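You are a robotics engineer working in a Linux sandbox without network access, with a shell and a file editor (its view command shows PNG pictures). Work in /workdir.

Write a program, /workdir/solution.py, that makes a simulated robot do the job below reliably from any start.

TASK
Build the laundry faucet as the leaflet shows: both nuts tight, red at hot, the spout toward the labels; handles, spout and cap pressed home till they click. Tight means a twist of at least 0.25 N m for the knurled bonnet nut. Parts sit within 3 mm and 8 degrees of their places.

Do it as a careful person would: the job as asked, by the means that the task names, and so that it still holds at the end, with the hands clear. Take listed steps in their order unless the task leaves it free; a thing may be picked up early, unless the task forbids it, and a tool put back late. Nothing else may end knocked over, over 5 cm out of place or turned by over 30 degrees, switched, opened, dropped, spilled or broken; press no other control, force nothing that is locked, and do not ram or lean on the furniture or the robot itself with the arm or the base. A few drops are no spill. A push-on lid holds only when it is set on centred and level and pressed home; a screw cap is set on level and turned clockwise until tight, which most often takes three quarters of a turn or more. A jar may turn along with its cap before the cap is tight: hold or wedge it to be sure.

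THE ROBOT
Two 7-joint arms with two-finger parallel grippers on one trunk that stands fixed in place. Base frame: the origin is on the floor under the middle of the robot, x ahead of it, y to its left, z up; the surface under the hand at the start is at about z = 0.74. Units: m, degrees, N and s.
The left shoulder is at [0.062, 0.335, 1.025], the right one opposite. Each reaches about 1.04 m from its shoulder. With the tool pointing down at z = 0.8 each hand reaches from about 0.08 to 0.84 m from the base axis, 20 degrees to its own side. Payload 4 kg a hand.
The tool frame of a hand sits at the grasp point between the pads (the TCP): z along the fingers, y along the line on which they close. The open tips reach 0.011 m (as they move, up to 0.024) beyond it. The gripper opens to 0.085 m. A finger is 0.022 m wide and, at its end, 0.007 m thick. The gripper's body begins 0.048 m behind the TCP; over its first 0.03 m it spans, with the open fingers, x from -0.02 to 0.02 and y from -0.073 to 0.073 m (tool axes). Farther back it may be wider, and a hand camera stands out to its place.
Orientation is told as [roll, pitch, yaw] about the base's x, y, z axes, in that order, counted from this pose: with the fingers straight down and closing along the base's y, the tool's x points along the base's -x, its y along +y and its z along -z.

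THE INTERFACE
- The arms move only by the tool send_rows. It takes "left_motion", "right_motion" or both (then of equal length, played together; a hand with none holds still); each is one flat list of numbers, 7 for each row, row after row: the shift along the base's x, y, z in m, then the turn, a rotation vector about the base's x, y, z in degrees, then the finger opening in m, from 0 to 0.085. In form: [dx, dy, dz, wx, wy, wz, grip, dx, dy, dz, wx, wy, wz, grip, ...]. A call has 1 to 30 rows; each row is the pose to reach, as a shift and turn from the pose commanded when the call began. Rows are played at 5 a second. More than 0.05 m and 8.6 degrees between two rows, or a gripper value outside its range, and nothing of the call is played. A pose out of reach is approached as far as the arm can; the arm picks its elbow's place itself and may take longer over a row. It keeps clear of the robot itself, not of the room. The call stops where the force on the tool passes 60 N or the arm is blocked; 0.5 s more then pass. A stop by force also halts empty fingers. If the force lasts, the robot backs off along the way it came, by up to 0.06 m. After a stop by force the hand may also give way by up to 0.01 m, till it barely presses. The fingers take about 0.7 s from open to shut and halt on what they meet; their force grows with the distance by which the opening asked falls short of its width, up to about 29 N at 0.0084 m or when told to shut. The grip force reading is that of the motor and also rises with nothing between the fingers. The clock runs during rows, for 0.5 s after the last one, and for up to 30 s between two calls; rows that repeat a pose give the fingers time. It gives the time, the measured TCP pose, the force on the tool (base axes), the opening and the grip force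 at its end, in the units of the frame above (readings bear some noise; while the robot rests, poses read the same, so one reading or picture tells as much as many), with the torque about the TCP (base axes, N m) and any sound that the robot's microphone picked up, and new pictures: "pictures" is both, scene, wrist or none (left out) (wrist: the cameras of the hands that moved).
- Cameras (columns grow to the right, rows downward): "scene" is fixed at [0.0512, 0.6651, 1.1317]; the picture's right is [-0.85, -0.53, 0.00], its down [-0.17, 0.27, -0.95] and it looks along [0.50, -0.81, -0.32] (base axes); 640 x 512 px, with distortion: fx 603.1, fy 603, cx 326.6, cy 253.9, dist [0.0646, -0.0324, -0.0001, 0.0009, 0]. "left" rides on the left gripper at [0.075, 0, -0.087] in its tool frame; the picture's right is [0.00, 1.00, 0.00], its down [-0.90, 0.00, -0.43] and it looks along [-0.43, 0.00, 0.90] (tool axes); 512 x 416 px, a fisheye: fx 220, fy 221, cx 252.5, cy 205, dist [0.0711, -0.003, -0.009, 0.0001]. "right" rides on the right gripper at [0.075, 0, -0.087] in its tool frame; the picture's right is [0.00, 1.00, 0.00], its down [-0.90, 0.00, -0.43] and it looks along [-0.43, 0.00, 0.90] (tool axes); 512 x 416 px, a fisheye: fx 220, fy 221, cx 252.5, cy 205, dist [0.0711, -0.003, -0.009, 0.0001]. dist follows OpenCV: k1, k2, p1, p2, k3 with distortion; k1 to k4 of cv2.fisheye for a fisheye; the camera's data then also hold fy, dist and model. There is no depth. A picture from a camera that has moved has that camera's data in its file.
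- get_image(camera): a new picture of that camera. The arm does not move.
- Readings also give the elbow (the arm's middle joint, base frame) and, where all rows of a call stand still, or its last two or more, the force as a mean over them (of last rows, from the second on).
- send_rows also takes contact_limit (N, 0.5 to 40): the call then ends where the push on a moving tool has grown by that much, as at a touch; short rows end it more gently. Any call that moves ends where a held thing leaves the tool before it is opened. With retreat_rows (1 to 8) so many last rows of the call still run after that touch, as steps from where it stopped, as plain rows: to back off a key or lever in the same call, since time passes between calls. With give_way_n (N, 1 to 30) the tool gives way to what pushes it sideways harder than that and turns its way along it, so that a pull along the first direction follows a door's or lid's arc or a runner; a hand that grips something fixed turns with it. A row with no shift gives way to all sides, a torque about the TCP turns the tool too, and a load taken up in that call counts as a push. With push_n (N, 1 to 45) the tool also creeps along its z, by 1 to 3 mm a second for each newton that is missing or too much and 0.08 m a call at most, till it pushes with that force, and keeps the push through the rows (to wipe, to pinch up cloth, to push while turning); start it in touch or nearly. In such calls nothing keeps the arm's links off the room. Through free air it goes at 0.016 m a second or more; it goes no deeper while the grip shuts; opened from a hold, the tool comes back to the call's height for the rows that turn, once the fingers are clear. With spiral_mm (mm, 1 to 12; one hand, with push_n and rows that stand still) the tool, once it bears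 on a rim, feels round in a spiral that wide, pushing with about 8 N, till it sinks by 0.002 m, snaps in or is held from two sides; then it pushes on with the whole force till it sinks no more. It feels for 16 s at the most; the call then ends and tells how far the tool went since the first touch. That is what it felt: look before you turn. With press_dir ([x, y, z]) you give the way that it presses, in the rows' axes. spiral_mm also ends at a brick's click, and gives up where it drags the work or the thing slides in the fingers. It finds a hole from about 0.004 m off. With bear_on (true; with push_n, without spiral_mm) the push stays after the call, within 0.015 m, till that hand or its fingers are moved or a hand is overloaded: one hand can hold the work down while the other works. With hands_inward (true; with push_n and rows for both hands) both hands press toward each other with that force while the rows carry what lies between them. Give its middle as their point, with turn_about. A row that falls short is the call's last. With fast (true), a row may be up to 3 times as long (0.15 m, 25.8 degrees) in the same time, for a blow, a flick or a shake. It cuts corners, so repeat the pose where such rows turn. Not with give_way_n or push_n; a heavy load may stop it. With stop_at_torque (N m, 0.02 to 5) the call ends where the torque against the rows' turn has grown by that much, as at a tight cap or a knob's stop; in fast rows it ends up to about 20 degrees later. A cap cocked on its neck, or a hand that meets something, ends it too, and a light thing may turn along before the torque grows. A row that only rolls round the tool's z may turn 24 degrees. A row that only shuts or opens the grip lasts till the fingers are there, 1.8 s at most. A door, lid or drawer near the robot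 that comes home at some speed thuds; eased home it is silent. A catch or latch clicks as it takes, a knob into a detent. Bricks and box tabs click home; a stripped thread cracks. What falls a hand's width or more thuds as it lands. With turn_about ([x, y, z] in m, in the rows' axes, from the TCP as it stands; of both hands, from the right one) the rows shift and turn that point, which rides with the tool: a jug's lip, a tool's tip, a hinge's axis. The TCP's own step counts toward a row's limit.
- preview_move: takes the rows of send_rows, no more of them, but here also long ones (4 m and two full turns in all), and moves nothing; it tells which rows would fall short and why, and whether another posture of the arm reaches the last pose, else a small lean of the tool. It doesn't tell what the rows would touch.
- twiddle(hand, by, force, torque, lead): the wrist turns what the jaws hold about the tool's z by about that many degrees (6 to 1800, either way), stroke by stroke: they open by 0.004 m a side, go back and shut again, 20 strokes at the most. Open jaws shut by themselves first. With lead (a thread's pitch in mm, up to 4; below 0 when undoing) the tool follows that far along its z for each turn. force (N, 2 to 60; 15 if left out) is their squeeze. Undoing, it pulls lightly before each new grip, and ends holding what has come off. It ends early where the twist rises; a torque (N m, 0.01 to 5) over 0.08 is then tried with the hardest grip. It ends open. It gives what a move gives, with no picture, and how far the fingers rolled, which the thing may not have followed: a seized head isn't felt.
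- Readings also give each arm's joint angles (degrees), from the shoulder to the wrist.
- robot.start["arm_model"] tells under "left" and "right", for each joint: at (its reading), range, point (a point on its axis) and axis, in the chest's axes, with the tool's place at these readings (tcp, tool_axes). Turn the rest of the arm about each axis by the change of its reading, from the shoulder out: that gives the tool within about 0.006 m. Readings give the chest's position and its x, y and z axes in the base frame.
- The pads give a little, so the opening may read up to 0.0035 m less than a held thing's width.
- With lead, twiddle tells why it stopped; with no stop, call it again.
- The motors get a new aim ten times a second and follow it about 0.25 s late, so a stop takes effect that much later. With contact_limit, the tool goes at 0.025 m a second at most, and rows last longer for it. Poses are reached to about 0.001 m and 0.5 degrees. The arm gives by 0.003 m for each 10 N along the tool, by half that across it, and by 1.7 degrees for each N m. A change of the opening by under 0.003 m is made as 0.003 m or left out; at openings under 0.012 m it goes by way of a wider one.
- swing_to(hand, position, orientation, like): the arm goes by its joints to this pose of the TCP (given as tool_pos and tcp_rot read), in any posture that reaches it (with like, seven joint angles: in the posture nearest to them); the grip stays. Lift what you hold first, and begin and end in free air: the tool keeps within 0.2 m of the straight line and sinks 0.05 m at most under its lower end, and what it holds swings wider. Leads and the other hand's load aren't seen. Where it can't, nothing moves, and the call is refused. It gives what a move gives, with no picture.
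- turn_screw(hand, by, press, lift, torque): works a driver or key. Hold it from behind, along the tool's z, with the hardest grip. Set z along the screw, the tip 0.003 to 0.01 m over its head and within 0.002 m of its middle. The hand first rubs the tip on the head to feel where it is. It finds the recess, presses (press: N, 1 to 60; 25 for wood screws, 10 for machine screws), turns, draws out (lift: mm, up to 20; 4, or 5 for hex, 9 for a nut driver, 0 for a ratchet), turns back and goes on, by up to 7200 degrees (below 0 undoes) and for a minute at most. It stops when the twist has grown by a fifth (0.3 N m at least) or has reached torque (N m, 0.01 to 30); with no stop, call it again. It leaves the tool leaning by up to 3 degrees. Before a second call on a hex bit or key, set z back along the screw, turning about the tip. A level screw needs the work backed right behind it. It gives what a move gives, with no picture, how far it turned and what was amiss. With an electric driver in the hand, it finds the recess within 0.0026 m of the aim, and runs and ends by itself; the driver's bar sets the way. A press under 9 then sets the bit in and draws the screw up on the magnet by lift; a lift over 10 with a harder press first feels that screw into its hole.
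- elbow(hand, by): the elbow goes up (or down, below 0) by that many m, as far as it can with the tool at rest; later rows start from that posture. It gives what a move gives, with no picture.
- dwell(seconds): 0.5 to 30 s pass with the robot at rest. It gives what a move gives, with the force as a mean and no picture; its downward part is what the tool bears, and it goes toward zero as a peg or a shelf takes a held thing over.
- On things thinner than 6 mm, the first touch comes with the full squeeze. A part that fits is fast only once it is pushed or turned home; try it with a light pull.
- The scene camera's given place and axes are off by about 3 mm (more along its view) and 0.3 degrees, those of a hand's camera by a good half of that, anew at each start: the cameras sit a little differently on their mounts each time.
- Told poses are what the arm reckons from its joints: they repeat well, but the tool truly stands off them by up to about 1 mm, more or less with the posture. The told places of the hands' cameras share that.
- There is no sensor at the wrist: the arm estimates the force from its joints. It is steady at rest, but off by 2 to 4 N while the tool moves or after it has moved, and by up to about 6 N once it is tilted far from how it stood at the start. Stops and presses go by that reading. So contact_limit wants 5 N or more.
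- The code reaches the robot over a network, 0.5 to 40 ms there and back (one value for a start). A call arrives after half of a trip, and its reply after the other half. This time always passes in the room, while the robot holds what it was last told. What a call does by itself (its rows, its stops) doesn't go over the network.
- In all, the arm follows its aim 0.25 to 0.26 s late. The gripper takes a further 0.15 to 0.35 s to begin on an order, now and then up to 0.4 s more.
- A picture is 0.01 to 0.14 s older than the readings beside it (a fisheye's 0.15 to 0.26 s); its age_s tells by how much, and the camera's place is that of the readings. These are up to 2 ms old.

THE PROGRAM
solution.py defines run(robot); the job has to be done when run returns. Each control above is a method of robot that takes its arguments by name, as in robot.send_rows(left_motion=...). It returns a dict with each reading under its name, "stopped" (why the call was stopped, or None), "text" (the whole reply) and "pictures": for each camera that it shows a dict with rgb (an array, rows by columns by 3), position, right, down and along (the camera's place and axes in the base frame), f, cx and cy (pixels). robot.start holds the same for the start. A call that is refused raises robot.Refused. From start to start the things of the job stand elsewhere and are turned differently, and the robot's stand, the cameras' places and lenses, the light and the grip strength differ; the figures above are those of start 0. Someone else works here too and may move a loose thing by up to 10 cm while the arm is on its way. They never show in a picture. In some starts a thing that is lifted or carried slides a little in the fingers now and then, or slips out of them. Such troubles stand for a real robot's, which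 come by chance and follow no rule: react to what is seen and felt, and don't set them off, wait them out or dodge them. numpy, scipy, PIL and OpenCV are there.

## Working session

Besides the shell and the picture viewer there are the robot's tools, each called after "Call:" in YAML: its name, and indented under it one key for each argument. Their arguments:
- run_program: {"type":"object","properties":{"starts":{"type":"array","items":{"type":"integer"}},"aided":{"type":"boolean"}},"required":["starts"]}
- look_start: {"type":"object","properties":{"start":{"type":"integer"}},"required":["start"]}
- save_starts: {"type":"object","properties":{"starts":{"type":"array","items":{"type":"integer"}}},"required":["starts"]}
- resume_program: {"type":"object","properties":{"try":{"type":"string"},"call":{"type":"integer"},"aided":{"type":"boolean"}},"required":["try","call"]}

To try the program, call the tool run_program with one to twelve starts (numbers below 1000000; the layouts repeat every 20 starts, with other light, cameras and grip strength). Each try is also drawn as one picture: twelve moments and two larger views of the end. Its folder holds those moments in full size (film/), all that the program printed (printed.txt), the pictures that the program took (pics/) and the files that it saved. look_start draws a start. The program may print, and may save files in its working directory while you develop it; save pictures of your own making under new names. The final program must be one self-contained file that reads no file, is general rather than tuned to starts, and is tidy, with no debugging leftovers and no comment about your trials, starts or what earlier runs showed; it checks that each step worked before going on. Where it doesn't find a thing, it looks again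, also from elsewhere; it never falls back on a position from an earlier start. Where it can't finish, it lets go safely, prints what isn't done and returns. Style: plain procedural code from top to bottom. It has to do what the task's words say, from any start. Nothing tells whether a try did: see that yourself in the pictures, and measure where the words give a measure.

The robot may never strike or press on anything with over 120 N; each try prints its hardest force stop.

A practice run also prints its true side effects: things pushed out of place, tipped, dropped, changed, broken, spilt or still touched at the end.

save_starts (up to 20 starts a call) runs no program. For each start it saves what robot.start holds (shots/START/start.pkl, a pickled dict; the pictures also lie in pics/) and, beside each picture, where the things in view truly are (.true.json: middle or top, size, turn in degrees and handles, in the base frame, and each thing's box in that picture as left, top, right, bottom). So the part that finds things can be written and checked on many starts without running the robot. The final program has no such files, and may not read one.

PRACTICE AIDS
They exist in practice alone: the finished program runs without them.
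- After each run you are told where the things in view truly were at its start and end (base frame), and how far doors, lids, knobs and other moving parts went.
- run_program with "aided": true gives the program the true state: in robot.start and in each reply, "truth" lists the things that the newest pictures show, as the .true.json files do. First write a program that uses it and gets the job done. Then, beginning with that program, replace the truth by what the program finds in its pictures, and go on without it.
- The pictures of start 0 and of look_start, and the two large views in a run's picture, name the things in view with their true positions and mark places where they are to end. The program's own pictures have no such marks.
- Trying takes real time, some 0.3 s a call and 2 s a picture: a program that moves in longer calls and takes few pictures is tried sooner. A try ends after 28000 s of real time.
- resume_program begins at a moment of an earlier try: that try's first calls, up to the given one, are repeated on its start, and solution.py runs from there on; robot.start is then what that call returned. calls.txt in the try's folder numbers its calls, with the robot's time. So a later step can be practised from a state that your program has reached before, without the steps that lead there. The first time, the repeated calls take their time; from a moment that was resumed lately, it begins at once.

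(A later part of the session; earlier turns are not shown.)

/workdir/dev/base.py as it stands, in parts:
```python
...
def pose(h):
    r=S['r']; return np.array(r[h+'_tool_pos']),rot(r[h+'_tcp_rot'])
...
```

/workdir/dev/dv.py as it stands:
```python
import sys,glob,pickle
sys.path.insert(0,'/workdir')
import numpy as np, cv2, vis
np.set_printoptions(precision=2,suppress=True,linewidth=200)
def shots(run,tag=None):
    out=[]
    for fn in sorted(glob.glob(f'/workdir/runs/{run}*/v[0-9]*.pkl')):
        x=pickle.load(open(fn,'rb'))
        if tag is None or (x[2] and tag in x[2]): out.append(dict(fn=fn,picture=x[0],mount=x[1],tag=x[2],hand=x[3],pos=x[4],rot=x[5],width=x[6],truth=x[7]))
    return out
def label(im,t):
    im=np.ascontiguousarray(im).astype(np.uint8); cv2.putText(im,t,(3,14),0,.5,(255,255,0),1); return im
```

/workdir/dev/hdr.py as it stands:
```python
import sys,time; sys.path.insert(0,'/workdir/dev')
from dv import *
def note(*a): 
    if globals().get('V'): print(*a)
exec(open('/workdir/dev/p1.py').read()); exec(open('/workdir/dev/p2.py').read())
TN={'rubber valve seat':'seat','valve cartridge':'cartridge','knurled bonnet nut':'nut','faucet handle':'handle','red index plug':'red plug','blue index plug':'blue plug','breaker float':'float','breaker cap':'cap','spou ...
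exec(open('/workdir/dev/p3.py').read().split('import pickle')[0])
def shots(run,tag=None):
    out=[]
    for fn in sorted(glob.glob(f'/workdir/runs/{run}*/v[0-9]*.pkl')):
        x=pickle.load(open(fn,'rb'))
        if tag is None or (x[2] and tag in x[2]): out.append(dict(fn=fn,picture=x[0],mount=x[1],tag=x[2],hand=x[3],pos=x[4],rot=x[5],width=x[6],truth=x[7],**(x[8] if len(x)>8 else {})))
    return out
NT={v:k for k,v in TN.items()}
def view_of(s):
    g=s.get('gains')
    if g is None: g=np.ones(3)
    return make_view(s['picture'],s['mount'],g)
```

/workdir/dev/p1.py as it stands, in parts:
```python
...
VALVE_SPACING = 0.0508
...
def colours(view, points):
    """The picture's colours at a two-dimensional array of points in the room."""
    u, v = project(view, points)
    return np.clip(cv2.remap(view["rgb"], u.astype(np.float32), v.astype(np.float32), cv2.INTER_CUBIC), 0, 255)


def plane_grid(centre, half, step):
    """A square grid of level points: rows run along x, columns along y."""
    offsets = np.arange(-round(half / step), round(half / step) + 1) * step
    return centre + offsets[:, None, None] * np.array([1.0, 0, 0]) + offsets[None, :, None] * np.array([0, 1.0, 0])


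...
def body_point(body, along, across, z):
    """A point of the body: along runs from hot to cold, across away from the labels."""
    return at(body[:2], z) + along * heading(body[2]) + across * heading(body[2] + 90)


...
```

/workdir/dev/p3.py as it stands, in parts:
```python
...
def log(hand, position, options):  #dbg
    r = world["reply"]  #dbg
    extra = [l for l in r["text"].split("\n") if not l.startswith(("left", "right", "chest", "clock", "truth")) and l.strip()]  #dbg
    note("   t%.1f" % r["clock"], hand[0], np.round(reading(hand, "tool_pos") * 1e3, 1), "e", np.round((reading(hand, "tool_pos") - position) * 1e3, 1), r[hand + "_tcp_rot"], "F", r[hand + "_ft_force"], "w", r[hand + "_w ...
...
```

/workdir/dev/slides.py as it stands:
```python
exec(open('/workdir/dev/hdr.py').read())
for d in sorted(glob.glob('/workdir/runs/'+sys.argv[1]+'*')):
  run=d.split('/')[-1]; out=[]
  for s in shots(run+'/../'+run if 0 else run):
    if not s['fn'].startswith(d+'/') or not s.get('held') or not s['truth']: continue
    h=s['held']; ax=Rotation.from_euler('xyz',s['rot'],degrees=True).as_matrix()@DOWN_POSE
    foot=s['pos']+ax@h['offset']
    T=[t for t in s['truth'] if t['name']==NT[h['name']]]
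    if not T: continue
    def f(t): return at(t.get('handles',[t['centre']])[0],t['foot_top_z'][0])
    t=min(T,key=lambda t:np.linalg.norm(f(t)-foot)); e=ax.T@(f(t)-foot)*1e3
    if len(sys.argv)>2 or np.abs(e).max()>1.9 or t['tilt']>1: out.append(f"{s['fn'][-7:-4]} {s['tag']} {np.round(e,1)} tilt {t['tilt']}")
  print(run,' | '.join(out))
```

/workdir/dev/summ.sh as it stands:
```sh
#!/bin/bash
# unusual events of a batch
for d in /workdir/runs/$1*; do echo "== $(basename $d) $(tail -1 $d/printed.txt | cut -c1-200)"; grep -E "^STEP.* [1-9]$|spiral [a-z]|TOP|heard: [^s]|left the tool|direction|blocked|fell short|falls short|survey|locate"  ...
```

Call:
run_program:
  starts: [60,63,64,65,66,68,69,70,71,73,74,75]
  aided: true

```text
start 60: the program ran to its end; ended at 772 s after 359 calls; force stops 0; side effects: none; picture: runs/010_start60/film.png
truly, at the start (base frame, m): faucet body middle [0.465, -0.07, 0.776], turned 20.0 degrees; rubber valve seat middle [0.351, 0.24, 0.748], turned -93.0 degrees; valve cartridge middle [0.416, 0.236, 0.764], turned -93.0 degrees; red index plug middle [0.351, -0.34, 0.752], turned -83.0 degrees; rubber valve seat middle [0.346, 0.155, 0.748], turned -93.0 degrees; valve cartridge middle [0.411, 0.151, 0.764], turned -93.0 degrees; blue index plug middle [0.358, -0.399, 0.752], turned -83.0 degrees; spout collar middle [0.556, -0.326, 0.753], turned -83.0 degrees; breaker float middle [0.487, -0.334, 0.755], turned -83.0 degrees; knurled bonnet nut middle [0.484, 0.232, 0.752], turned -93.0 degrees; faucet handle middle [0.559, 0.227, 0.758], turned -93.0 degrees; knurled bonnet nut middle [0.479, 0.147, 0.752], turned -93.0 degrees; faucet handle middle [0.554, 0.142, 0.758], turned -93.0 degrees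; swing spout middle [0.5, -0.463, 0.786], turned -83.0 degrees; breaker cap middle [0.419, -0.357, 0.76], turned -83.0 degrees; teal spout tray middle [0.464, -0.397, 0.757], turned -83.0 degrees
truly, at the end (base frame, m): faucet body middle [0.465, -0.07, 0.776], turned 20.0 degrees; red index plug middle [0.417, -0.087, 0.857], turned -153.0 degrees; valve cartridge middle [0.512, -0.053, 0.821], turned 16.0 degrees; blue index plug middle [0.513, -0.053, 0.857], turned -153.0 degrees; spout collar middle [0.465, -0.07, 0.801], turned -153.0 degrees; breaker float middle [0.464, -0.07, 0.874], turned -154.0 degrees; knurled bonnet nut middle [0.512, -0.052, 0.812], turned -3.0 degrees; faucet handle middle [0.417, -0.088, 0.842], turned 16.0 degrees; knurled bonnet nut middle [0.417, -0.088, 0.812], turned 89.0 degrees; faucet handle middle [0.512, -0.053, 0.842], turned 17.0 degrees; swing spout middle [0.486, -0.128, 0.834], turned 20.0 degrees; breaker cap middle [0.465, -0.07, 0.878], turned -152.0 degrees; teal spout tray middle [0.463, -0.397, 0.757], turned -83.0 degrees; teal valve tray middle [0.454, 0.199, 0.746], turned -93.0 degrees
The faucet is built.

start 63: the program ran to its end; ended at 707 s after 366 calls; force stops 0; side effects: none; picture: runs/010_start63/film.png
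truly, at the start (base frame, m): faucet body middle [0.554, -0.082, 0.776], turned 82.0 degrees; rubber valve seat middle [0.461, 0.32, 0.748], turned -93.0 degrees; valve cartridge middle [0.526, 0.317, 0.764], turned -93.0 degrees; red index plug middle [0.433, -0.326, 0.752], turned -83.0 degrees; rubber valve seat middle [0.457, 0.236, 0.748], turned -93.0 degrees; valve cartridge middle [0.522, 0.232, 0.764], turned -93.0 degrees; blue index plug middle [0.44, -0.386, 0.752], turned -83.0 degrees; spout collar middle [0.638, -0.312, 0.753], turned -83.0 degrees; breaker float middle [0.568, -0.32, 0.755], turned -83.0 degrees; knurled bonnet nut middle [0.594, 0.313, 0.752], turned -93.0 degrees; faucet handle middle [0.669, 0.309, 0.758], turned -93.0 degrees; knurled bonnet nut middle [0.59, 0.228, 0.752], turned -93.0 degrees; faucet handle middle [0.664, 0.224, 0.758], turned -93.0 degrees; swing spout middle [0.582, -0.449, 0.786], turned -83.0 degrees; breaker cap middle [0.501, -0.343, 0.76], turned -83.0 degrees; teal valve tray middle [0.564, 0.28, 0.746], turned -93.0 degrees
truly, at the end (base frame, m): faucet body middle [0.554, -0.082, 0.776], turned 82.0 degrees; red index plug middle [0.547, -0.133, 0.857], turned -91.0 degrees; blue index plug middle [0.561, -0.032, 0.857], turned -90.0 degrees; spout collar middle [0.554, -0.082, 0.801], turned -91.0 degrees; knurled bonnet nut middle [0.561, -0.032, 0.812], turned -134.0 degrees; faucet handle middle [0.561, -0.032, 0.842], turned -101.0 degrees; knurled bonnet nut middle [0.547, -0.133, 0.812], turned -132.0 degrees; faucet handle middle [0.547, -0.133, 0.842], turned -101.0 degrees; swing spout middle [0.615, -0.09, 0.834], turned 83.0 degrees; breaker cap middle [0.554, -0.082, 0.878],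 turned -92.0 degrees; teal spout tray middle [0.546, -0.383, 0.757], turned -83.0 degrees; teal valve tray middle [0.564, 0.28, 0.746], turned -93.0 degrees
The faucet is built.

start 64: the program ran to its end; ended at 744 s after 363 calls; force stops 0; side effects: none; picture: runs/010_start64/film.png
truly, at the start (base frame, m): faucet body middle [0.387, 0.077, 0.776], turned -41.0 degrees; rubber valve seat middle [0.297, 0.406, 0.748], turned -89.0 degrees; valve cartridge middle [0.362, 0.407, 0.764], turned -89.0 degrees; red index plug middle [0.274, -0.156, 0.752], turned -87.0 degrees; rubber valve seat middle [0.298, 0.321, 0.748], turned -89.0 degrees; valve cartridge middle [0.363, 0.322, 0.764], turned -89.0 degrees; blue index plug middle [0.277, -0.216, 0.752], turned -87.0 degrees; spout collar middle [0.479, -0.155, 0.753], turned -87.0 degrees; breaker float middle [0.409, -0.159, 0.755], turned -87.0 degrees; knurled bonnet nut middle [0.43, 0.409, 0.752], turned -89.0 degrees; faucet handle middle [0.505, 0.41, 0.758], turned -89.0 degrees; knurled bonnet nut middle [0.431, 0.324, 0.752], turned -89.0 degrees; faucet handle middle [0.506, 0.325, 0.758], turned -89.0 degrees; swing spout middle [0.414, -0.289, 0.786], turned -87.0 degrees; breaker cap middle [0.34, -0.178, 0.76], turned -87.0 degrees; faucet leaflet middle [0.71, -0.028, 0.873], turned -100.0 degrees
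truly, at the end (base frame, m): faucet body middle [0.387, 0.076, 0.776], turned -41.0 degrees; red index plug middle [0.348, 0.109, 0.857], turned 142.0 degrees; blue index plug middle [0.425, 0.042, 0.857], turned 142.0 degrees; spout collar middle [0.387, 0.076, 0.801], turned 142.0 degrees; breaker float middle [0.387, 0.076, 0.874], turned 142.0 degrees; knurled bonnet nut middle [0.425, 0.043, 0.812], turned -65.0 degrees; faucet handle middle [0.348, 0.109, 0.842], turned -40.0 degrees; knurled bonnet nut middle [0.349, 0.11, 0.812], turned -68.0 degrees; faucet handle middle [0.425, 0.042, 0.842], turned -40.0 degrees; swing spout middle [0.345, 0.03, 0.834], turned -42.0 degrees; breaker cap middle [0.387, 0.076, 0.878], turned 142.0 degrees; teal valve tray middle [0.402, 0.373, 0.746], turned -89.0 degrees; teal spout tray middle [0.382, -0.22, 0.757], turned -87.0 degrees
The faucet is built.

start 65: the program ran to its end; ended at 706 s after 351 calls; force stops 0; side effects: none; picture: runs/010_start65/film.png
truly, at the start (base frame, m): faucet body middle [0.479, 0.052, 0.776], turned 63.0 degrees; rubber valve seat middle [0.338, 0.397, 0.748], turned -99.0 degrees; valve cartridge middle [0.402, 0.387, 0.764], turned -99.0 degrees; red index plug middle [0.326, -0.201, 0.752], turned -80.0 degrees; rubber valve seat middle [0.325, 0.313, 0.748], turned -99.0 degrees; valve cartridge middle [0.389, 0.303, 0.764], turned -99.0 degrees; blue index plug middle [0.337, -0.26, 0.752], turned -80.0 degrees; spout collar middle [0.53, -0.175, 0.753], turned -80.0 degrees; breaker float middle [0.461, -0.187, 0.755], turned -80.0 degrees; knurled bonnet nut middle [0.47, 0.377, 0.752], turned -99.0 degrees; faucet handle middle [0.544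, 0.366, 0.758], turned -99.0 degrees; knurled bonnet nut middle [0.457, 0.293, 0.752], turned -99.0 degrees; faucet handle middle [0.531, 0.282, 0.758], turned -99.0 degrees; swing spout middle [0.482, -0.315, 0.786], turned -80.0 degrees; breaker cap middle [0.395, -0.214, 0.76], turned -80.0 degrees; teal valve tray middle [0.437, 0.347, 0.746], turned -99.0 degrees
truly, at the end (base frame, m): faucet body middle [0.479, 0.052, 0.776], turned 63.0 degrees; red index plug middle [0.455, 0.007, 0.857], turned -106.0 degrees; blue index plug middle [0.502, 0.098, 0.857], turned -107.0 degrees; spout collar middle [0.479, 0.052, 0.801], turned -106.0 degrees; knurled bonnet nut middle [0.502, 0.097, 0.812], turned -153.0 degrees; faucet handle middle [0.502, 0.098, 0.842], turned -127.0 degrees; knurled bonnet nut middle [0.455, 0.007, 0.812], turned -156.0 degrees; faucet handle middle [0.455, 0.008, 0.842], turned -128.0 degrees; swing spout middle [0.534, 0.024, 0.834], turned 63.0 degrees; breaker cap middle [0.479, 0.052, 0.878], turned -106.0 degrees; teal valve tray middle [0.437, 0.347, 0.746], turned -99.0 degrees; teal spout tray middle [0.442, -0.251, 0.757], turned -80.0 degrees
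The faucet is built.

start 66: the program ran to its end; ended at 813 s after 387 calls; force stops 0; side effects: none; picture: runs/010_start66/film.png
truly, at the start (base frame, m): faucet body middle [0.448, -0.01, 0.776], turned 128.0 degrees; rubber valve seat middle [0.406, 0.347, 0.748], turned -98.0 degrees; valve cartridge middle [0.471, 0.337, 0.764], turned -98.0 degrees; red index plug middle [0.386, -0.265, 0.752], turned -89.0 degrees; rubber valve seat middle [0.394, 0.263, 0.748], turned -98.0 degrees; valve cartridge middle [0.458, 0.253, 0.764], turned -98.0 degrees; blue index plug middle [0.387, -0.325, 0.752], turned -89.0 degrees; spout collar middle [0.592, -0.272, 0.753], turned -89.0 degrees; breaker float middle [0.522, -0.273, 0.755], turned -89.0 degrees; knurled bonnet nut middle [0.538, 0.327, 0.752], turned -98.0 degrees; faucet handle middle [0.612, 0.317, 0.758], turned -98.0 degrees; knurled bonnet nut middle [0.525, 0.243, 0.752], turned -98.0 degrees; faucet handle middle [0.6, 0.232, 0.758], turned -98.0 degrees; swing spout middle [0.521, -0.403, 0.786], turned -89.0 degrees; breaker cap middle [0.452, -0.289, 0.76], turned -89.0 degrees; teal spout tray middle [0.492, -0.333, 0.757], turned -89.0 degrees
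truly, at the end (base frame, m): faucet body middle [0.449, -0.01, 0.776], turned 128.0 degrees; red index plug middle [0.481, -0.05, 0.857], turned 132.0 degrees; blue index plug middle [0.417, 0.03, 0.857], turned 128.0 degrees; spout collar middle [0.449, -0.01, 0.801], turned 129.0 degrees; knurled bonnet nut middle [0.417, 0.03, 0.812], turned -89.0 degrees; faucet handle middle [0.48, -0.05, 0.842], turned -61.0 degrees; knurled bonnet nut middle [0.48, -0.05, 0.812], turned -84.0 degrees; faucet handle middle [0.417, 0.03, 0.842], turned -65.0 degrees; swing spout middle [0.498, 0.028, 0.834], turned 127.0 degrees; breaker cap middle [0.449, -0.01, 0.878], turned 129.0 degrees; teal spout tray middle [0.492, -0.333, 0.757], turned -89.0 degrees; teal valve tray middle [0.505, 0.297, 0.746], turned -98.0 degrees
The faucet is built.

start 68: the program ran to its end; ended at 862 s after 429 calls; force stops 0; side effects: none; picture: runs/010_start68/film.png
truly, at the start (base frame, m): faucet body middle [0.615, 0.089, 0.776], turned -158.0 degrees; rubber valve seat middle [0.498, 0.446, 0.748], turned -93.0 degrees; valve cartridge middle [0.563, 0.442, 0.764], turned -93.0 degrees; red index plug middle [0.474, -0.182, 0.752], turned -88.0 degrees; rubber valve seat middle [0.494, 0.361, 0.748], turned -93.0 degrees; valve cartridge middle [0.559, 0.357, 0.764], turned -93.0 degrees; blue index plug middle [0.477, -0.241, 0.752], turned -88.0 degrees; spout collar middle [0.68, -0.183, 0.753], turned -88.0 degrees; breaker float middle [0.61, -0.186, 0.755], turned -88.0 degrees; knurled bonnet nut middle [0.631, 0.439, 0.752], turned -93.0 degrees; faucet handle middle [0.706, 0.434, 0.758], turned -93.0 degrees; knurled bonnet nut middle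 [0.627, 0.354, 0.752], turned -93.0 degrees; faucet handle middle [0.701, 0.349, 0.758], turned -93.0 degrees; swing spout middle [0.613, -0.316, 0.786], turned -88.0 degrees; breaker cap middle [0.54, -0.204, 0.76], turned -88.0 degrees; teal spout tray middle [0.582, -0.247, 0.757], turned -88.0 degrees
truly, at the end (base frame, m): faucet body middle [0.615, 0.088, 0.776], turned -158.0 degrees; red index plug middle [0.473, -0.182, 0.752], turned -79.0 degrees; blue index plug middle [0.477, -0.241, 0.752], turned -88.0 degrees; spout collar middle [0.614, 0.088, 0.801], turned -156.0 degrees; breaker float middle [0.61, -0.186, 0.755], turned -88.0 degrees; knurled bonnet nut middle [0.662, 0.107, 0.812], turned -6.0 degrees; faucet handle middle [0.567, 0.07, 0.842], turned 18.0 degrees; knurled bonnet nut middle [0.568, 0.07, 0.812], turned -4.0 degrees; faucet handle middle [0.662, 0.107, 0.842], turned 18.0 degrees; swing spout middle [0.613, -0.316, 0.786], turned -88.0 degrees; breaker cap middle [0.54, -0.204, 0.76], turned -88.0 degrees; hand towel middle [0.177, -0.582, 0.996], its own corners [[0.358, -0.572, 0.824], [0.008, -0.577, 0.824], [0.0, -0.603, 0.852], [0.343, -0.597, 0.852]], 7% lying open; teal spout tray middle [0.582, -0.247, 0.757], turned -88.0 degrees; teal valve tray middle [0.601, 0.405, 0.746], turned -93.0 degrees
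Not done: red plug (hot), blue plug (cold), spout (middle), float (middle), cap (middle)

start 69: the program ran to its end; ended at 724 s after 361 calls; force stops 0; side effects: none; picture: runs/010_start69/film.png
truly, at the start (base frame, m): faucet body middle [0.461, 0.01, 0.776], turned -9.0 degrees; rubber valve seat middle [0.388, 0.316, 0.748], turned -87.0 degrees; valve cartridge middle [0.453, 0.32, 0.764], turned -87.0 degrees; red index plug middle [0.386, -0.224, 0.752], turned -86.0 degrees; rubber valve seat middle [0.393, 0.231, 0.748], turned -87.0 degrees; valve cartridge middle [0.458, 0.235, 0.764], turned -87.0 degrees; blue index plug middle [0.39, -0.283, 0.752], turned -86.0 degrees; spout collar middle [0.591, -0.22, 0.753], turned -86.0 degrees; breaker float middle [0.521, -0.225, 0.755], turned -86.0 degrees; knurled bonnet nut middle [0.521, 0.323, 0.752], turned -87.0 degrees; faucet handle middle [0.596, 0.327, 0.758], turned -87.0 degrees; knurled bonnet nut middle [0.525, 0.238, 0.752], turned -87.0 degrees; faucet handle middle [0.6, 0.243, 0.758], turned -87.0 degrees; swing spout middle [0.527, -0.355, 0.786], turned -86.0 degrees; breaker cap middle [0.452, -0.244, 0.76], turned -86.0 degrees; teal spout tray middle [0.495, -0.287, 0.757], turned -86.0 degrees
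truly, at the end (base frame, m): faucet body middle [0.461, 0.011, 0.776], turned -9.0 degrees; red index plug middle [0.411, 0.018, 0.857], turned -176.0 degrees; blue index plug middle [0.511, 0.004, 0.857], turned 178.0 degrees; spout collar middle [0.461, 0.011, 0.801], turned 175.0 degrees; breaker float middle [0.461, 0.011, 0.874], turned 175.0 degrees; knurled bonnet nut middle [0.411, 0.018, 0.812], turned -28.0 degrees; faucet handle middle [0.511, 0.003, 0.842], turned -5.0 degrees; knurled bonnet nut middle [0.512, 0.003, 0.812], turned -29.0 degrees; faucet handle middle [0.411, 0.018, 0.842], turned 3.0 degrees; swing spout middle [0.452, -0.051, 0.834], turned -9.0 degrees; breaker cap middle [0.461, 0.011, 0.878], turned 175.0 degrees; teal spout tray middle [0.494, -0.287, 0.757], turned -86.0 degrees; teal valve tray middle [0.495, 0.287, 0.746], turned -87.0 degrees; hand towel middle [0.077, -0.632, 0.996], its own corners [[0.258, -0.622, 0.824], [-0.092, -0.627, 0.824], [-0.1, -0.653, 0.852], [0.243, -0.646, 0.852]], 7% lying open
The faucet is built.

start 70: the program ran to its end; ended at 742 s after 378 calls; force stops 0; side effects: none; picture: runs/010_start70/film.png
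truly, at the start (base frame, m): faucet body middle [0.403, -0.063, 0.776], turned 16.0 degrees; rubber valve seat middle [0.326, 0.246, 0.748], turned -87.0 degrees; valve cartridge middle [0.391, 0.25, 0.764], turned -87.0 degrees; red index plug middle [0.354, -0.372, 0.752], turned -88.0 degrees; rubber valve seat middle [0.331, 0.161, 0.748], turned -87.0 degrees; valve cartridge middle [0.396, 0.165, 0.764], turned -87.0 degrees; blue index plug middle [0.357, -0.432, 0.752], turned -88.0 degrees; spout collar middle [0.56, -0.373, 0.753], turned -88.0 degrees; breaker float middle [0.49, -0.376, 0.755], turned -88.0 degrees; knurled bonnet nut middle [0.459, 0.253, 0.752], turned -87.0 degrees; faucet handle middle [0.534, 0.257, 0.758], turned -87.0 degrees; knurled bonnet nut middle [0.463, 0.168, 0.752], turned -87.0 degrees; faucet handle middle [0.538, 0.172, 0.758], turned -87.0 degrees; swing spout middle [0.493, -0.506, 0.786], turned -88.0 degrees; breaker cap middle [0.42, -0.394, 0.76], turned -88.0 degrees; teal spout tray middle [0.462, -0.437, 0.757], turned -88.0 degrees
truly, at the end (base frame, m): faucet body middle [0.403, -0.063, 0.776], turned 16.0 degrees; red index plug middle [0.354, -0.076, 0.857], turned -162.0 degrees; blue index plug middle [0.451, -0.049, 0.857], turned -162.0 degrees; spout collar middle [0.402, -0.063, 0.801], turned -162.0 degrees; breaker float middle [0.402, -0.063, 0.874], turned -162.0 degrees; knurled bonnet nut middle [0.354, -0.076, 0.812], turned -4.0 degrees; faucet handle middle [0.354, -0.077, 0.842], turned 19.0 degrees; knurled bonnet nut middle [0.452, -0.049, 0.812], turned -9.0 degrees; faucet handle middle [0.452, -0.049, 0.842], turned 18.0 degrees; swing spout middle [0.419, -0.123, 0.834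], turned 15.0 degrees; breaker cap middle [0.403, -0.063, 0.878], turned -162.0 degrees; teal spout tray middle [0.461, -0.437, 0.757], turned -88.0 degrees; teal valve tray middle [0.433, 0.217, 0.746], turned -87.0 degrees
The faucet is built.

start 71: the program ran to its end; ended at 751 s after 358 calls; force stops 0; side effects: none; picture: runs/010_start71/film.png
truly, at the start (base frame, m): faucet body middle [0.561, -0.035, 0.776], turned -17.0 degrees; rubber valve seat middle [0.507, 0.313, 0.748], turned -92.0 degrees; valve cartridge middle [0.572, 0.311, 0.764], turned -92.0 degrees; red index plug middle [0.496, -0.254, 0.752], turned -82.0 degrees; rubber valve seat middle [0.505, 0.228, 0.748], turned -92.0 degrees; valve cartridge middle [0.569, 0.226, 0.764], turned -92.0 degrees; blue index plug middle [0.504, -0.313, 0.752], turned -82.0 degrees; spout collar middle [0.7, -0.236, 0.753], turned -82.0 degrees; breaker float middle [0.631, -0.246, 0.755], turned -82.0 degrees; knurled bonnet nut middle [0.64, 0.309, 0.752], turned -92.0 degrees; faucet handle middle [0.715, 0.306, 0.758], turned -92.0 degrees; knurled bonnet nut middle [0.637, 0.224, 0.752], turned -92.0 degrees; faucet handle middle [0.712, 0.222, 0.758], turned -92.0 degrees; swing spout middle [0.646, -0.375, 0.786], turned -82.0 degrees; breaker cap middle [0.563, -0.27, 0.76], turned -82.0 degrees; teal valve tray middle [0.611, 0.275, 0.746], turned -92.0 degrees
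truly, at the end (base frame, m): faucet body middle [0.561, -0.035, 0.776], turned -17.0 degrees; red index plug middle [0.513, -0.02, 0.857], turned 175.0 degrees; blue index plug middle [0.609, -0.05, 0.857], turned 170.0 degrees; spout collar middle [0.561, -0.035, 0.801], turned 171.0 degrees; breaker float middle [0.561, -0.034, 0.874], turned 171.0 degrees; knurled bonnet nut middle [0.61, -0.049, 0.812], turned 136.0 degrees; faucet handle middle [0.609, -0.049, 0.842], turned -25.0 degrees; knurled bonnet nut middle [0.513, -0.02, 0.812], turned -51.0 degrees; faucet handle middle [0.513, -0.02, 0.842], turned -19.0 degrees; swing spout middle [0.543, -0.094, 0.834], turned -17.0 degrees; breaker cap middle [0.561, -0.035, 0.878], turned 172.0 degrees; teal spout tray middle [0.609, -0.309, 0.757], turned -82.0 degrees; teal valve tray middle [0.611, 0.275, 0.746], turned -92.0 degrees
The faucet is built.

start 73: the program ran to its end; ended at 730 s after 365 calls; force stops 0; side effects: none; picture: runs/010_start73/film.png
truly, at the start (base frame, m): faucet body middle [0.595, -0.057, 0.776], turned 87.0 degrees; rubber valve seat middle [0.476, 0.31, 0.748], turned -90.0 degrees; valve cartridge middle [0.541, 0.309, 0.764], turned -90.0 degrees; red index plug middle [0.477, -0.327, 0.752], turned -82.0 degrees; rubber valve seat middle [0.475, 0.225, 0.748], turned -90.0 degrees; valve cartridge middle [0.54, 0.224, 0.764], turned -90.0 degrees; blue index plug middle [0.486, -0.386, 0.752], turned -82.0 degrees; spout collar middle [0.682, -0.307, 0.753], turned -82.0 degrees; breaker float middle [0.612, -0.317, 0.755], turned -82.0 degrees; knurled bonnet nut middle [0.609, 0.309, 0.752], turned -90.0 degrees; faucet handle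 middle [0.684, 0.309, 0.758], turned -90.0 degrees; knurled bonnet nut middle [0.608, 0.224, 0.752], turned -90.0 degrees; faucet handle middle [0.683, 0.224, 0.758], turned -90.0 degrees; swing spout middle [0.629, -0.446, 0.786], turned -82.0 degrees; breaker cap middle [0.545, -0.342, 0.76], turned -82.0 degrees; teal valve tray middle [0.581, 0.274, 0.746], turned -90.0 degrees
truly, at the end (base frame, m): faucet body middle [0.596, -0.055, 0.776], turned 87.0 degrees; red index plug middle [0.593, -0.107, 0.857], turned -84.0 degrees; blue index plug middle [0.599, -0.006, 0.857], turned -85.0 degrees; spout collar middle [0.596, -0.056, 0.801], turned -84.0 degrees; knurled bonnet nut middle [0.593, -0.106, 0.812], turned -121.0 degrees; faucet handle middle [0.593, -0.106, 0.842], turned -93.0 degrees; knurled bonnet nut middle [0.599, -0.005, 0.812], turned 124.0 degrees; faucet handle middle [0.599, -0.005, 0.842], turned -94.0 degrees; swing spout middle [0.658, -0.06, 0.834], turned 86.0 degrees; breaker cap middle [0.596, -0.055, 0.878], turned -84.0 degrees; teal valve tray middle [0.581, 0.274, 0.746], turned -90.0 degrees; teal spout tray middle [0.591, -0.381, 0.757], turned -82.0 degrees
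The faucet is built.

start 74: the program ran to its end; ended at 707 s after 364 calls; force stops 0; side effects: none; picture: runs/010_start74/film.png
truly, at the start (base frame, m): faucet body middle [0.521, -0.016, 0.776], turned 104.0 degrees; rubber valve seat middle [0.433, 0.299, 0.748], turned -94.0 degrees; valve cartridge middle [0.498, 0.295, 0.764], turned -94.0 degrees; red index plug middle [0.438, -0.253, 0.752], turned -82.0 degrees; rubber valve seat middle [0.427, 0.215, 0.748], turned -94.0 degrees; valve cartridge middle [0.492, 0.21, 0.764], turned -94.0 degrees; blue index plug middle [0.446, -0.312, 0.752], turned -82.0 degrees; spout collar middle [0.643, -0.235, 0.753], turned -82.0 degrees; breaker float middle [0.573, -0.244, 0.755], turned -82.0 degrees; knurled bonnet nut middle [0.566, 0.29, 0.752], turned -94.0 degrees; faucet handle middle [0.641, 0.284, 0.758], turned -94.0 degrees; knurled bonnet nut middle [0.56, 0.205, 0.752], turned -94.0 degrees; faucet handle middle [0.635, 0.2, 0.758], turned -94.0 degrees; swing spout middle [0.589, -0.373, 0.786], turned -82.0 degrees; breaker cap middle [0.506, -0.269, 0.76], turned -82.0 degrees; teal spout tray middle [0.552, -0.308, 0.757], turned -82.0 degrees
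truly, at the end (base frame, m): faucet body middle [0.522, -0.016, 0.776], turned 104.0 degrees; red index plug middle [0.534, -0.065, 0.857], turned -68.0 degrees; blue index plug middle [0.51, 0.033, 0.857], turned -68.0 degrees; spout collar middle [0.522, -0.016, 0.801], turned -68.0 degrees; knurled bonnet nut middle [0.51, 0.033, 0.812], turned -105.0 degrees; faucet handle middle [0.534, -0.065, 0.842], turned -81.0 degrees; knurled bonnet nut middle [0.534, -0.065, 0.812], turned -102.0 degrees; faucet handle middle [0.51, 0.034, 0.842], turned -81.0 degrees; swing spout middle [0.582, -0.001, 0.834], turned 104.0 degrees; breaker cap middle [0.522, -0.016, 0.878], turned -68.0 degrees; teal spout tray middle [0.552, -0.308, 0.757], turned -82.0 degrees; teal valve tray middle [0.535, 0.257, 0.746], turned -94.0 degrees; hand towel middle [0.127, -0.682, 0.996], its own corners [[0.308, -0.672, 0.824], [-0.042, -0.677, 0.824], [-0.05, -0.703, 0.852], [0.293, -0.697, 0.852]], 7% lying open
The faucet is built.

start 75: the program ran to its end; ended at 168 s after 122 calls; force stops 0; side effects: none; picture: runs/010_start75/film.png
truly, at the start (base frame, m): faucet body middle [0.492, -0.082, 0.776], turned -16.0 degrees; rubber valve seat middle [0.441, 0.184, 0.748], turned -84.0 degrees; valve cartridge middle [0.505, 0.191, 0.764], turned -84.0 degrees; red index plug middle [0.463, -0.283, 0.752], turned -94.0 degrees; rubber valve seat middle [0.45, 0.099, 0.748], turned -84.0 degrees; valve cartridge middle [0.514, 0.106, 0.764], turned -84.0 degrees; blue index plug middle [0.459, -0.343, 0.752], turned -94.0 degrees; spout collar middle [0.667, -0.307, 0.753], turned -94.0 degrees; breaker float middle [0.597, -0.302, 0.755],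 turned -94.0 degrees; knurled bonnet nut middle [0.573, 0.198, 0.752], turned -84.0 degrees; faucet handle middle [0.647, 0.206, 0.758], turned -84.0 degrees; knurled bonnet nut middle [0.582, 0.113, 0.752], turned -84.0 degrees; faucet handle middle [0.656, 0.121, 0.758], turned -84.0 degrees; swing spout middle [0.586, -0.432, 0.786], turned -94.0 degrees; breaker cap middle [0.526, -0.312, 0.76], turned -94.0 degrees; teal spout tray middle [0.563, -0.36, 0.757], turned -94.0 degrees
truly, at the end (base frame, m): faucet body middle [0.492, -0.082, 0.776], turned -16.0 degrees; rubber valve seat middle [0.443, -0.068, 0.811], turned -8.0 degrees; valve cartridge middle [0.505, 0.191, 0.764], turned -84.0 degrees; red index plug middle [0.463, -0.283, 0.752], turned -94.0 degrees; valve cartridge middle [0.514, 0.106, 0.764], turned -84.0 degrees; blue index plug middle [0.459, -0.343, 0.752], turned -94.0 degrees; spout collar middle [0.667, -0.307, 0.753], turned -94.0 degrees; breaker float middle [0.597, -0.302, 0.755], turned -94.0 degrees; knurled bonnet nut middle [0.573, 0.198, 0.752], turned -84.0 degrees; faucet handle middle [0.647, 0.206, 0.758], turned -84.0 degrees; knurled bonnet nut middle [0.582, 0.113, 0.752], turned -84.0 degrees; faucet handle middle [0.656, 0.121, 0.758], turned -84.0 degrees; swing spout middle [0.586, -0.432, 0.786], turned -94.0 degrees; breaker cap middle [0.526, -0.312, 0.76], turned -94.0 degrees; teal spout tray middle [0.563, -0.36, 0.757], turned -94.0 degrees; teal valve tray middle [0.549, 0.16, 0.746], turned -84.0 degrees
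Not done: seat (hot), seat (cold), cartridge (hot), cartridge (cold), nut (hot), nut (cold), collar (middle), handle (hot), handle (cold), red plug (hot), blue plug (cold), spout (middle), float (middle), cap (middle)
```

```bash
cd /workdir; dev/summ.sh 010; python3 dev/slides.py 010 | sed -E 's/[0-9]+ seat [a-z]+ \[[^]]*\] tilt [2-4]( \| )?//g'
```

```text
== 010_start60 The faucet is built.
 locate| seat survey| FOOT after spiral cartridge 0.7999| FOOT after spiral cartridge 0.7993| collar survey| handle survey| direction -0.5|
== 010_start63 The faucet is built.
 locate| seat survey| collar survey|STEP handle hot 1| handle survey| FOOT after spiral red plug 0.8494| FOOT after spiral blue plug 0.8493| direction 1.5| FOOT after spiral float 0.8626|
== 010_start64 The faucet is built.
 locate| seat survey| collar survey| 2 red plug survey| FOOT after spiral blue plug 0.8486| direction -1.5|
== 010_start65 The faucet is built.
 locate| seat survey| collar survey| handle survey| FOOT after spiral red plug 0.8493| FOOT after spiral spout 0.7932| direction 1.0| FOOT after spiral float 0.8625|
== 010_start66 The faucet is built.
 locate| seat survey| collar survey| handle survey| FOOT after spiral handle 0.8271| FOOT after spiral red plug 0.8488| FOOT after spiral spout 0.8098|STEP spout middle 1| spout survey| direction -0.5| FOOT after spiral float 0.8619|
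== 010_start68 Not done: red plug (hot), blue plug (cold), spout (middle), float (middle), cap (middle)
 locate| seat survey|STEP nut cold 1| nut survey| collar survey|STEP red plug hot 1| red plug survey|STEP red plug hot 2| red plug survey|STEP red plug hot 3| red plug survey|STEP red plug hot 4| red plug survey|STEP red plug hot 5| red plug survey|STEP red plug hot 6| red plug survey|
== 010_start69 The faucet is built.
 locate| seat survey| collar survey| 4 handle survey| FOOT after spiral blue plug 0.8487| direction 0.0|
== 010_start70 The faucet is built.
 locate| seat survey|STEP seat hot 1| seat survey|STEP seat cold 1| seat survey| collar survey| handle survey| FOOT after spiral handle 0.8286| direction -1.0|
== 010_start71 The faucet is built.
 locate| seat survey| FOOT after spiral cartridge 0.8012| collar survey| 2 FOOT after spiral handle 0.8284| 2 red plug survey| FOOT after spiral red plug 0.8505| direction -0.5| FOOT after spiral float 0.8621| FOOT after spiral cap 0.8623|
== 010_start73 The faucet is built.
 locate| seat survey| t56.8 [476.5 224.1 771.1] LEFT|STEP seat hot 1| seat survey| FOOT after spiral cartridge 0.8012| collar survey| handle survey| FOOT after spiral red plug 0.8491| direction -0.5| FOOT after spiral float 0.8622|
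== 010_start74 The faucet is built.
 locate| seat survey| collar survey| handle survey| FOOT after spiral red plug 0.8491| FOOT after spiral blue plug 0.8489| direction 1.5| FOOT after spiral float 0.8622|
== 010_start75 Not done: seat (hot), seat (cold), cartridge (hot), cartridge (cold), nut (hot), nut (cold), collar (middle), handle (hot), handle (cold), red plug (hot), blue plug (cold), spout (middle), float (midd
 locate| seat survey|STEP seat hot 1| seat survey|STEP seat hot 2| 18 seat survey|
010_start60 
010_start63 
010_start64 
010_start65 
010_start66 
010_start68 044 nut lifted [-47.4  28.1   0.3] tilt 0
010_start69 
010_start70 037 cartridge aim [-0.6  0.1  2.8] tilt 1 | 038 cartridge above [-1.6 -0.1  2.5] tilt 1
010_start71 
010_start73 
010_start74 050 collar lifted [-2.2  0.  -0. ] tilt 0 | 051 collar aim [-2.  -1.1  0.5] tilt 0
010_start75 
```

```bash
cd /workdir; cat > dev/lg.sh <<'E'
#!/bin/bash
awk -v a="$2" -v b="$3" '/^   t[0-9]/{t=substr($1,2)+0} t>=a&&t<=b' /workdir/runs/$1/log.txt | grep -v -E "^  parts" | sed -E "s/stopped in row/S/; s/; the commanded pose.*//; s/the force on the tool changed by as much as was asked/TOUCH/; s/\([a-z]+ hand\): //; s/'contact_limit'/CL/; s/  +/ /g" | cut -c1-230
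E
chmod +x dev/lg.sh; dev/lg.sh 010_start75 60 100; grep -n "STEP red" runs/010_start68/log.txt | head -2; dev/lg.sh 010_start68 610 680 | grep -A48 "STEP red plug hot 0"
```

```text
 t61.2 l [372. -47.6 879.2] e [-0. 0.1 -0.4] [0.2, 0.1, 163.7] F [1.3, 1.8, -0.4] w 0.0192 2.5 
 shot 14 seat aim
 body [ 0.493 -0.0827 -16.2434] 0.64
 mark [0.08 0.25] 0.17 0.92
 t62.2 l [445.1 -68.3 879.2] e [ 0.4 0.1 -0.4] [0.2, -0.1, 163.6] F [-0.1, 1.4, -0.2] w 0.0192 2.9 
 t63.1 l [445.2 -67.6 859.7] e [0.5 0.8 0.3] [0.2, 0.1, 163.6] F [0.6, -0.4, 0.6] w 0.0192 2.4 
 shot 15 seat above
 above 1.0 [ 0.4443 -0.0683 0.812 ]
 t63.9 l [444.1 -69.1 859.4] e [-0.2 -0. -0. ] [0.2, 0.1, 163.6] F [0.0, 0.1, 0.5] w 0.0192 2.5 
 t67.0 l [444.5 -68.5 836.4] e [0.2 0.6 7.3] [0.1, 0.1, 163.6] F [-1.0, 1.3, 1.9] w 0.0192 3.1 {CL: 6.0} S 13 TOUCH
 FOOT seat 0.809 True
 t68.3 l [444.4 -68.7 836.3] e [ 0.1 0.4 -0.1] [0.1, 0.1, 163.6] F [1.0, 1.4, 0.0] w 0.04 0.0 
 t69.3 l [444.3 -68.7 876.3] e [-0. 0.4 0.3] [0.0, 0.1, 163.7] F [0.7, 1.6, -0.4] w 0.04 0.1 
 t70.6 l [372.1 -47.9 876. ] e [-0.1 -0.4 0. ] [-0.1, 0.0, 163.7] F [0.3, 1.5, -0.6] w 0.04 0.0 
 shot 16 seat check
 body [ 0.4929 -0.0825 -16.0529] 0.64
 seat dark 0.38
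 check seat [2. 1.2] 0.75 0.58 False
 t71.8 l [372.4 -47.6 905.5] e [ 0.4 0.1 -0.5] [-0.1, 0.0, 163.7] F [0.0, 0.6, -0.7] w 0.04 0.0 
 shot 17 seat check
 body [ 0.4925 -0.0826 -15.9537] 0.73
 seat dark 0.37
 check seat [0.2 0.3] 1.89 0.19 False
STEP seat hot 1
 t74.8 l [443.2 6.7 990.2] e [-0.5 0.4 0.2] [-0.3, 0.2, 90.0] F [0.6, 1.0, 1.1] w 0.04 0.1 
 shot 18 seat survey
 t77.2 l [441.5 254.2 876.1] e [-0.5 0.2 0.1] [0.1, 0.2, 89.9] F [0.4, 1.5, 0.4] w 0.04 0.0 
 t78.4 l [441.8 254.1 859.8] e [-0.2 0.1 -0.2] [0.1, 0.0, 90.0] F [0.0, 1.8, 0.6] w 0.04 0.0 
 shot 19 seat close
 measure seat [0.4413 0.1833 0.7525] d [-0.7 4.3] dr 0.09 share 0.97 True
 t79.3 l [442.5 254. 876.2] e [ 0.6 -0. 0.2] [0.0, 0.1, 90.0] F [0.6, 1.3, -0.1] w 0.04 0.1 
 t80.2 l [441.1 183.2 875.8] e [-0.2 -0.1 -0.2] [0.1, -0.2, 90.0] F [0.4, 2.2, -1.3] w 0.04 0.0 
 t81.8 l [441.7 183.1 783.3] e [ 0.4 -0.2 -0.3] [0.1, 0.0, 90.0] F [-0.4, 1.2, -0.8] w 0.04 0.0 
 shot 20 seat hover
 hover seat [ 0. -0.6] 9.77 0.77
 t83.0 l [441.2 182.9 771.5] e [-0.1 -0.4 -0.1] [0.1, 0.0, 90.0] F [1.0, 0.0, -0.8] w 0.04 0.0 {CL: 8} 
 t84.1 l [441.2 182.9 771.5] e [-0.1 -0.4 -0.1] [0.1, 0.0, 90.0] F [1.1, 0.0, -0.8] w 0.0196 1.2 
 t85.5 l [441.6 183.3 879.7] e [0.3 0. 0.1] [0.0, 0.1, 90.0] F [0.1, 1.3, -0.2] w 0.0196 1.5 
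 shot 21 seat lifted
 seat in hand [30.238876 25.51896 ] [191.58974 110.35712]
 t88.4 l [371.8 -48.4 879.8] e [ 0.3 -0.3 0.2] [0.0, -0.1, 164.1] F [0.7, 1.2, -0.5] w 0.0196 1.4 
 shot 22 seat aim
 body [ 0.4927 -0.0831 -16.2651] 0.66
 mark [0.04 0.16] 0.17 0.92
 t89.4 l [444.3 -69.2 879.4] e [-0.1 -0.4 -0.2] [-0.2, -0.2, 163.5] F [-0.4, 1.4, -0.3] w 0.0196 1.3 
 t90.4 l [444.1 -69. 858.8] e [-0.3 -0.2 -0.7] [-0.1, -0.1, 163.5] F [-0.2, 0.1, -0.3] w 0.0196 1.4 
 shot 23 seat above
 above 1.0 [ 0.444 -0.0687 0.812 ]
 t93.5 l [444.1 -68.6 836.5] e [-0.3 0.3 7.4] [-0.1, -0.2, 164.0] F [-0.2, 1.5, 0.6] w 0.0172 26.6 {CL: 6.0} S 13 TOUCH
 FOOT seat 0.809 True
 t94.5 l [444.1 -68.6 836.4] e [-0.3 0.3 -0.1] [-0.1, -0.2, 164.0] F [-0.6, 1.4, -0.2] w 0.04 0.0 
 t95.6 l [444.1 -68.8 876.2] e [-0.3 0.1 0.2] [-0.1, -0.1, 164.0] F [1.8, 0.7, 0.1] w 0.04 0.0 
 t96.9 l [371.2 -48. 875.8] e [-0.8 -0.1 -0.2] [-0.1, 0.0, 163.6] F [0.6, 0.6, 0.7] w 0.04 0.1 
 shot 24 seat check
 body [ 0.4926 -0.0822 -15.9869] 0.64
 seat dark 0.37
 check seat [2.2 0.2] 0.58 0.46 False
 t98.1 l [371.4 -46.9 905.3] e [-0.3 0.6 -0.7] [0.0, 0.1, 164.2] F [0.7, 1.0, -1.2] w 0.04 0.0 
 shot 25 seat check
 body [ 0.4924 -0.0817 -16.0485] 0.76
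 seat dark 0.38
 check seat [0.1 0.4] 1.75 0.1 False
STEP seat hot 2
359:STEP red plug hot 0
391:STEP red plug hot 1
```

```bash
cd /workdir; sed -n 359,392p runs/010_start68/log.txt | grep -v "^  parts" | sed -E "s/stopped in row/S/; s/; the commanded pose.*//; s/  +/ /g" | cut -c1-220; cat > /tmp/m.py <<'E'
exec(open('/workdir/dev/hdr.py').read())
ims=[]
for s in shots('010_start75')[13:25]:
    if s['tag'] in('seat aim','seat check','seat above'):
        v=view_of(s); c=body_point(s['body'],-VALVE_SPACING,0,.812)
        ims.append(label(colours(v,plane_grid(c,.026,.00025)),s['fn'][-7:-4]+s['tag']))
        print(s['fn'][-7:],[(t['centre'],t['tilt'],t['foot_top_z']) for t in s['truth'] if 'seat' in t['name']])
cv2.imwrite('/tmp/o.png',np.vstack([np.hstack(ims[:4]),np.hstack(ims[4:8])])[...,::-1].astype(np.uint8))
E
python3 /tmp/m.py; grep -h "seat dark" runs/010*/log.txt | awk '{printf $3" "}'
```

```text
STEP red plug hot 0
 t593.4 r [ 473.9 -255. 901.3] e [ 0.3 0.9 -0.7] [-0.2, 0.0, -90.2] F [-0.3, -1.2, 0.9] w 0.0387 0.0 
 t594.7 r [ 473.3 -256.7 860.5] e [-0.3 -0.8 0.5] [0.0, 0.1, -89.7] F [0.2, 1.0, 2.0] w 0.0387 0.0 
 shot 71 red plug close
 measure red plug [ 0.4735 -0.1813 0.759 ] d [-0.1 -0.4] dr 0.07 share 0.96 True
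 t595.9 r [ 473. -256.8 902.5] e [-0.4 -0.5 0.5] [0.0, 0.1, -89.7] F [-0.3, -0.3, 0.1] w 0.0387 0.0 
 t596.9 r [ 473.9 -181.3 902.2] e [ 0.4 -0. 0.2] [0.1, -0.2, -90.1] F [-0.9, -0.8, 0.1] w 0.0387 0.0 
 t598.6 r [ 473.4 -181.3 791.1] e [-0.1 -0. 0.4] [0.1, 0.0, -90.1] F [-1.5, 0.6, 1.0] w 0.0387 0.1 
 shot 72 red plug hover
 hover red plug [-0.1 0.7] 9.42 0.96
 t599.9 r [ 472.9 -181.6 778.1] e [-0.6 -0.3 0.5] [0.1, 0.0, -90.1] F [-1.2, 0.0, 1.1] w 0.0387 0.0 {'contact_limit': 8} 
 t601.3 r [ 473.3 -181.5 778.2] e [-0.2 -0.2 0.6] [0.1, 0.0, -90.1] F [-1.2, 0.1, 0.7] w 0.0189 43.1 
 shot 73 red plug lifted
 t602.9 r [ 473.3 -181.4 912.4] e [-0.2 -0.1 0.8] [0.1, 0.0, -90.1] F [-0.5, -0.7, -0.6] w 0.0189 43.8 
 t605.6 r [592. 79.1 912. ] e [ 0.4 -0.1 0.4] [0.1, -0.1, -158.4] F [-2.3, -1.5, -0.3] w 0.0189 43.8 
 shot 74 red plug aim
 body [ 0.6138 0.0884 -158.6024] 0.93
 mark [ 0.04 -0.17] 0.08 1.0
 t607.4 r [628.5 93.6 911.2] e [-32.4 -13.1 -0.4] [0.2, 0.1, -158.4] F [-0.4, -0.7, -0.1] w 0.0189 44.0 
 t608.3 r [629.9 93.4 910.6] e [-31. -13.3 0.4] [0.1, 0.3, -158.5] F [-0.3, -0.1, 0.2] w 0.0189 44.1 
 shot 75 red plug above
 above 0.69 [0.6611 0.1068 0.856 ]
 t609.6 r [631.1 93.6 911.2] e [-29.8 -13.1 0.6] [0.1, 0.5, -158.5] F [-1.0, -1.1, -0.4] w 0.0189 44.1 
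 t613.1 r [630.9 94. 874.8] e [-30. -12.7 -0.8] [0.1, 0.4, -158.5] F [0.6, 0.9, 2.4] w 0.0189 43.8 {'contact_limit': 6.0} 
 FOOT red plug 0.8406 False
 t614.1 r [631.4 94. 912.3] e [-29.5 -12.7 0.7] [0.1, 0.6, -158.5] F [0.7, 1.3, -0.4] w 0.0189 43.8 
 t617.0 r [ 473.4 -181.4 911.3] e [-0.1 -0.1 -0.3] [-0.2, 0.0, -90.0] F [0.6, 1.4, -0.6] w 0.0189 43.1 
 t618.8 r [ 473.2 -181.7 812.1] e [-0.3 -0.4 -0.5] [-0.1, 0.1, -90.1] F [-0.4, -0.9, 0.9] w 0.0189 43.8 
 t623.4 r [ 473.6 -181.5 777.8] e [ 0.3 -0. 6.2] [-0.1, 0.1, -90.1] F [0.4, -0.7, 2.8] w 0.0189 43.7 {'contact_limit': 6.0} S 21 (right hand): the force on the tool changed by as much as was asked
 t624.6 r [ 473.6 -181.5 777.7] e [ 0.3 -0. -0.1] [-0.1, 0.1, -90.1] F [0.6, -0.6, 2.2] w 0.0384 0.1 
 t626.1 r [ 472.7 -181.9 902.6] e [-0.6 -0.4 0.6] [0.0, 0.1, -90.1] F [-0.8, 0.6, -0.5] w 0.0384 0.1 
STEP red plug hot 1
 t627.6 r [ 473.9 -256. 989.8] e [ 0.4 0.3 -0.2] [0.0, 0.0, -90.0] F [0.0, -0.1, -0.4] w 0.0384 0.0 
014.pkl [([0.441, 0.184, 0.748], 0, [0.744, 0.753]), ([0.37, -0.047, 0.857], 1, [0.852, 0.862])]
015.pkl [([0.441, 0.184, 0.748], 0, [0.744, 0.753]), ([0.443, -0.068, 0.837], 1, [0.833, 0.842])]
016.pkl [([0.441, 0.184, 0.748], 0, [0.744, 0.753]), ([0.444, -0.068, 0.811], 22, [0.802, 0.82])]
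017.pkl [([0.441, 0.184, 0.748], 0, [0.744, 0.753]), ([0.444, -0.068, 0.811], 22, [0.802, 0.82])]
022.pkl [([0.37, -0.048, 0.857], 1, [0.852, 0.862]), ([0.444, -0.068, 0.811], 22, [0.802, 0.82])]
023.pkl [([0.442, -0.069, 0.836], 1, [0.831, 0.841]), ([0.444, -0.068, 0.811], 22, [0.802, 0.82])]
024.pkl [([0.443, -0.068, 0.811], 26, [0.802, 0.82]), ([0.443, -0.067, 0.796], 0, [0.792, 0.801])]
025.pkl [([0.443, -0.068, 0.811], 26, [0.802, 0.82]), ([0.443, -0.067, 0.796], 0, [0.792, 0.801])]
0.07 0.11 0.23 0.21 0.05 0.12 0.19 0.18 0.06 0.28 0.22 0.21 0.13 0.11 0.17 0.16 0.05 0.09 0.22 0.23 0.21 0.17 0.38 0.37 0.37 0.38 
```

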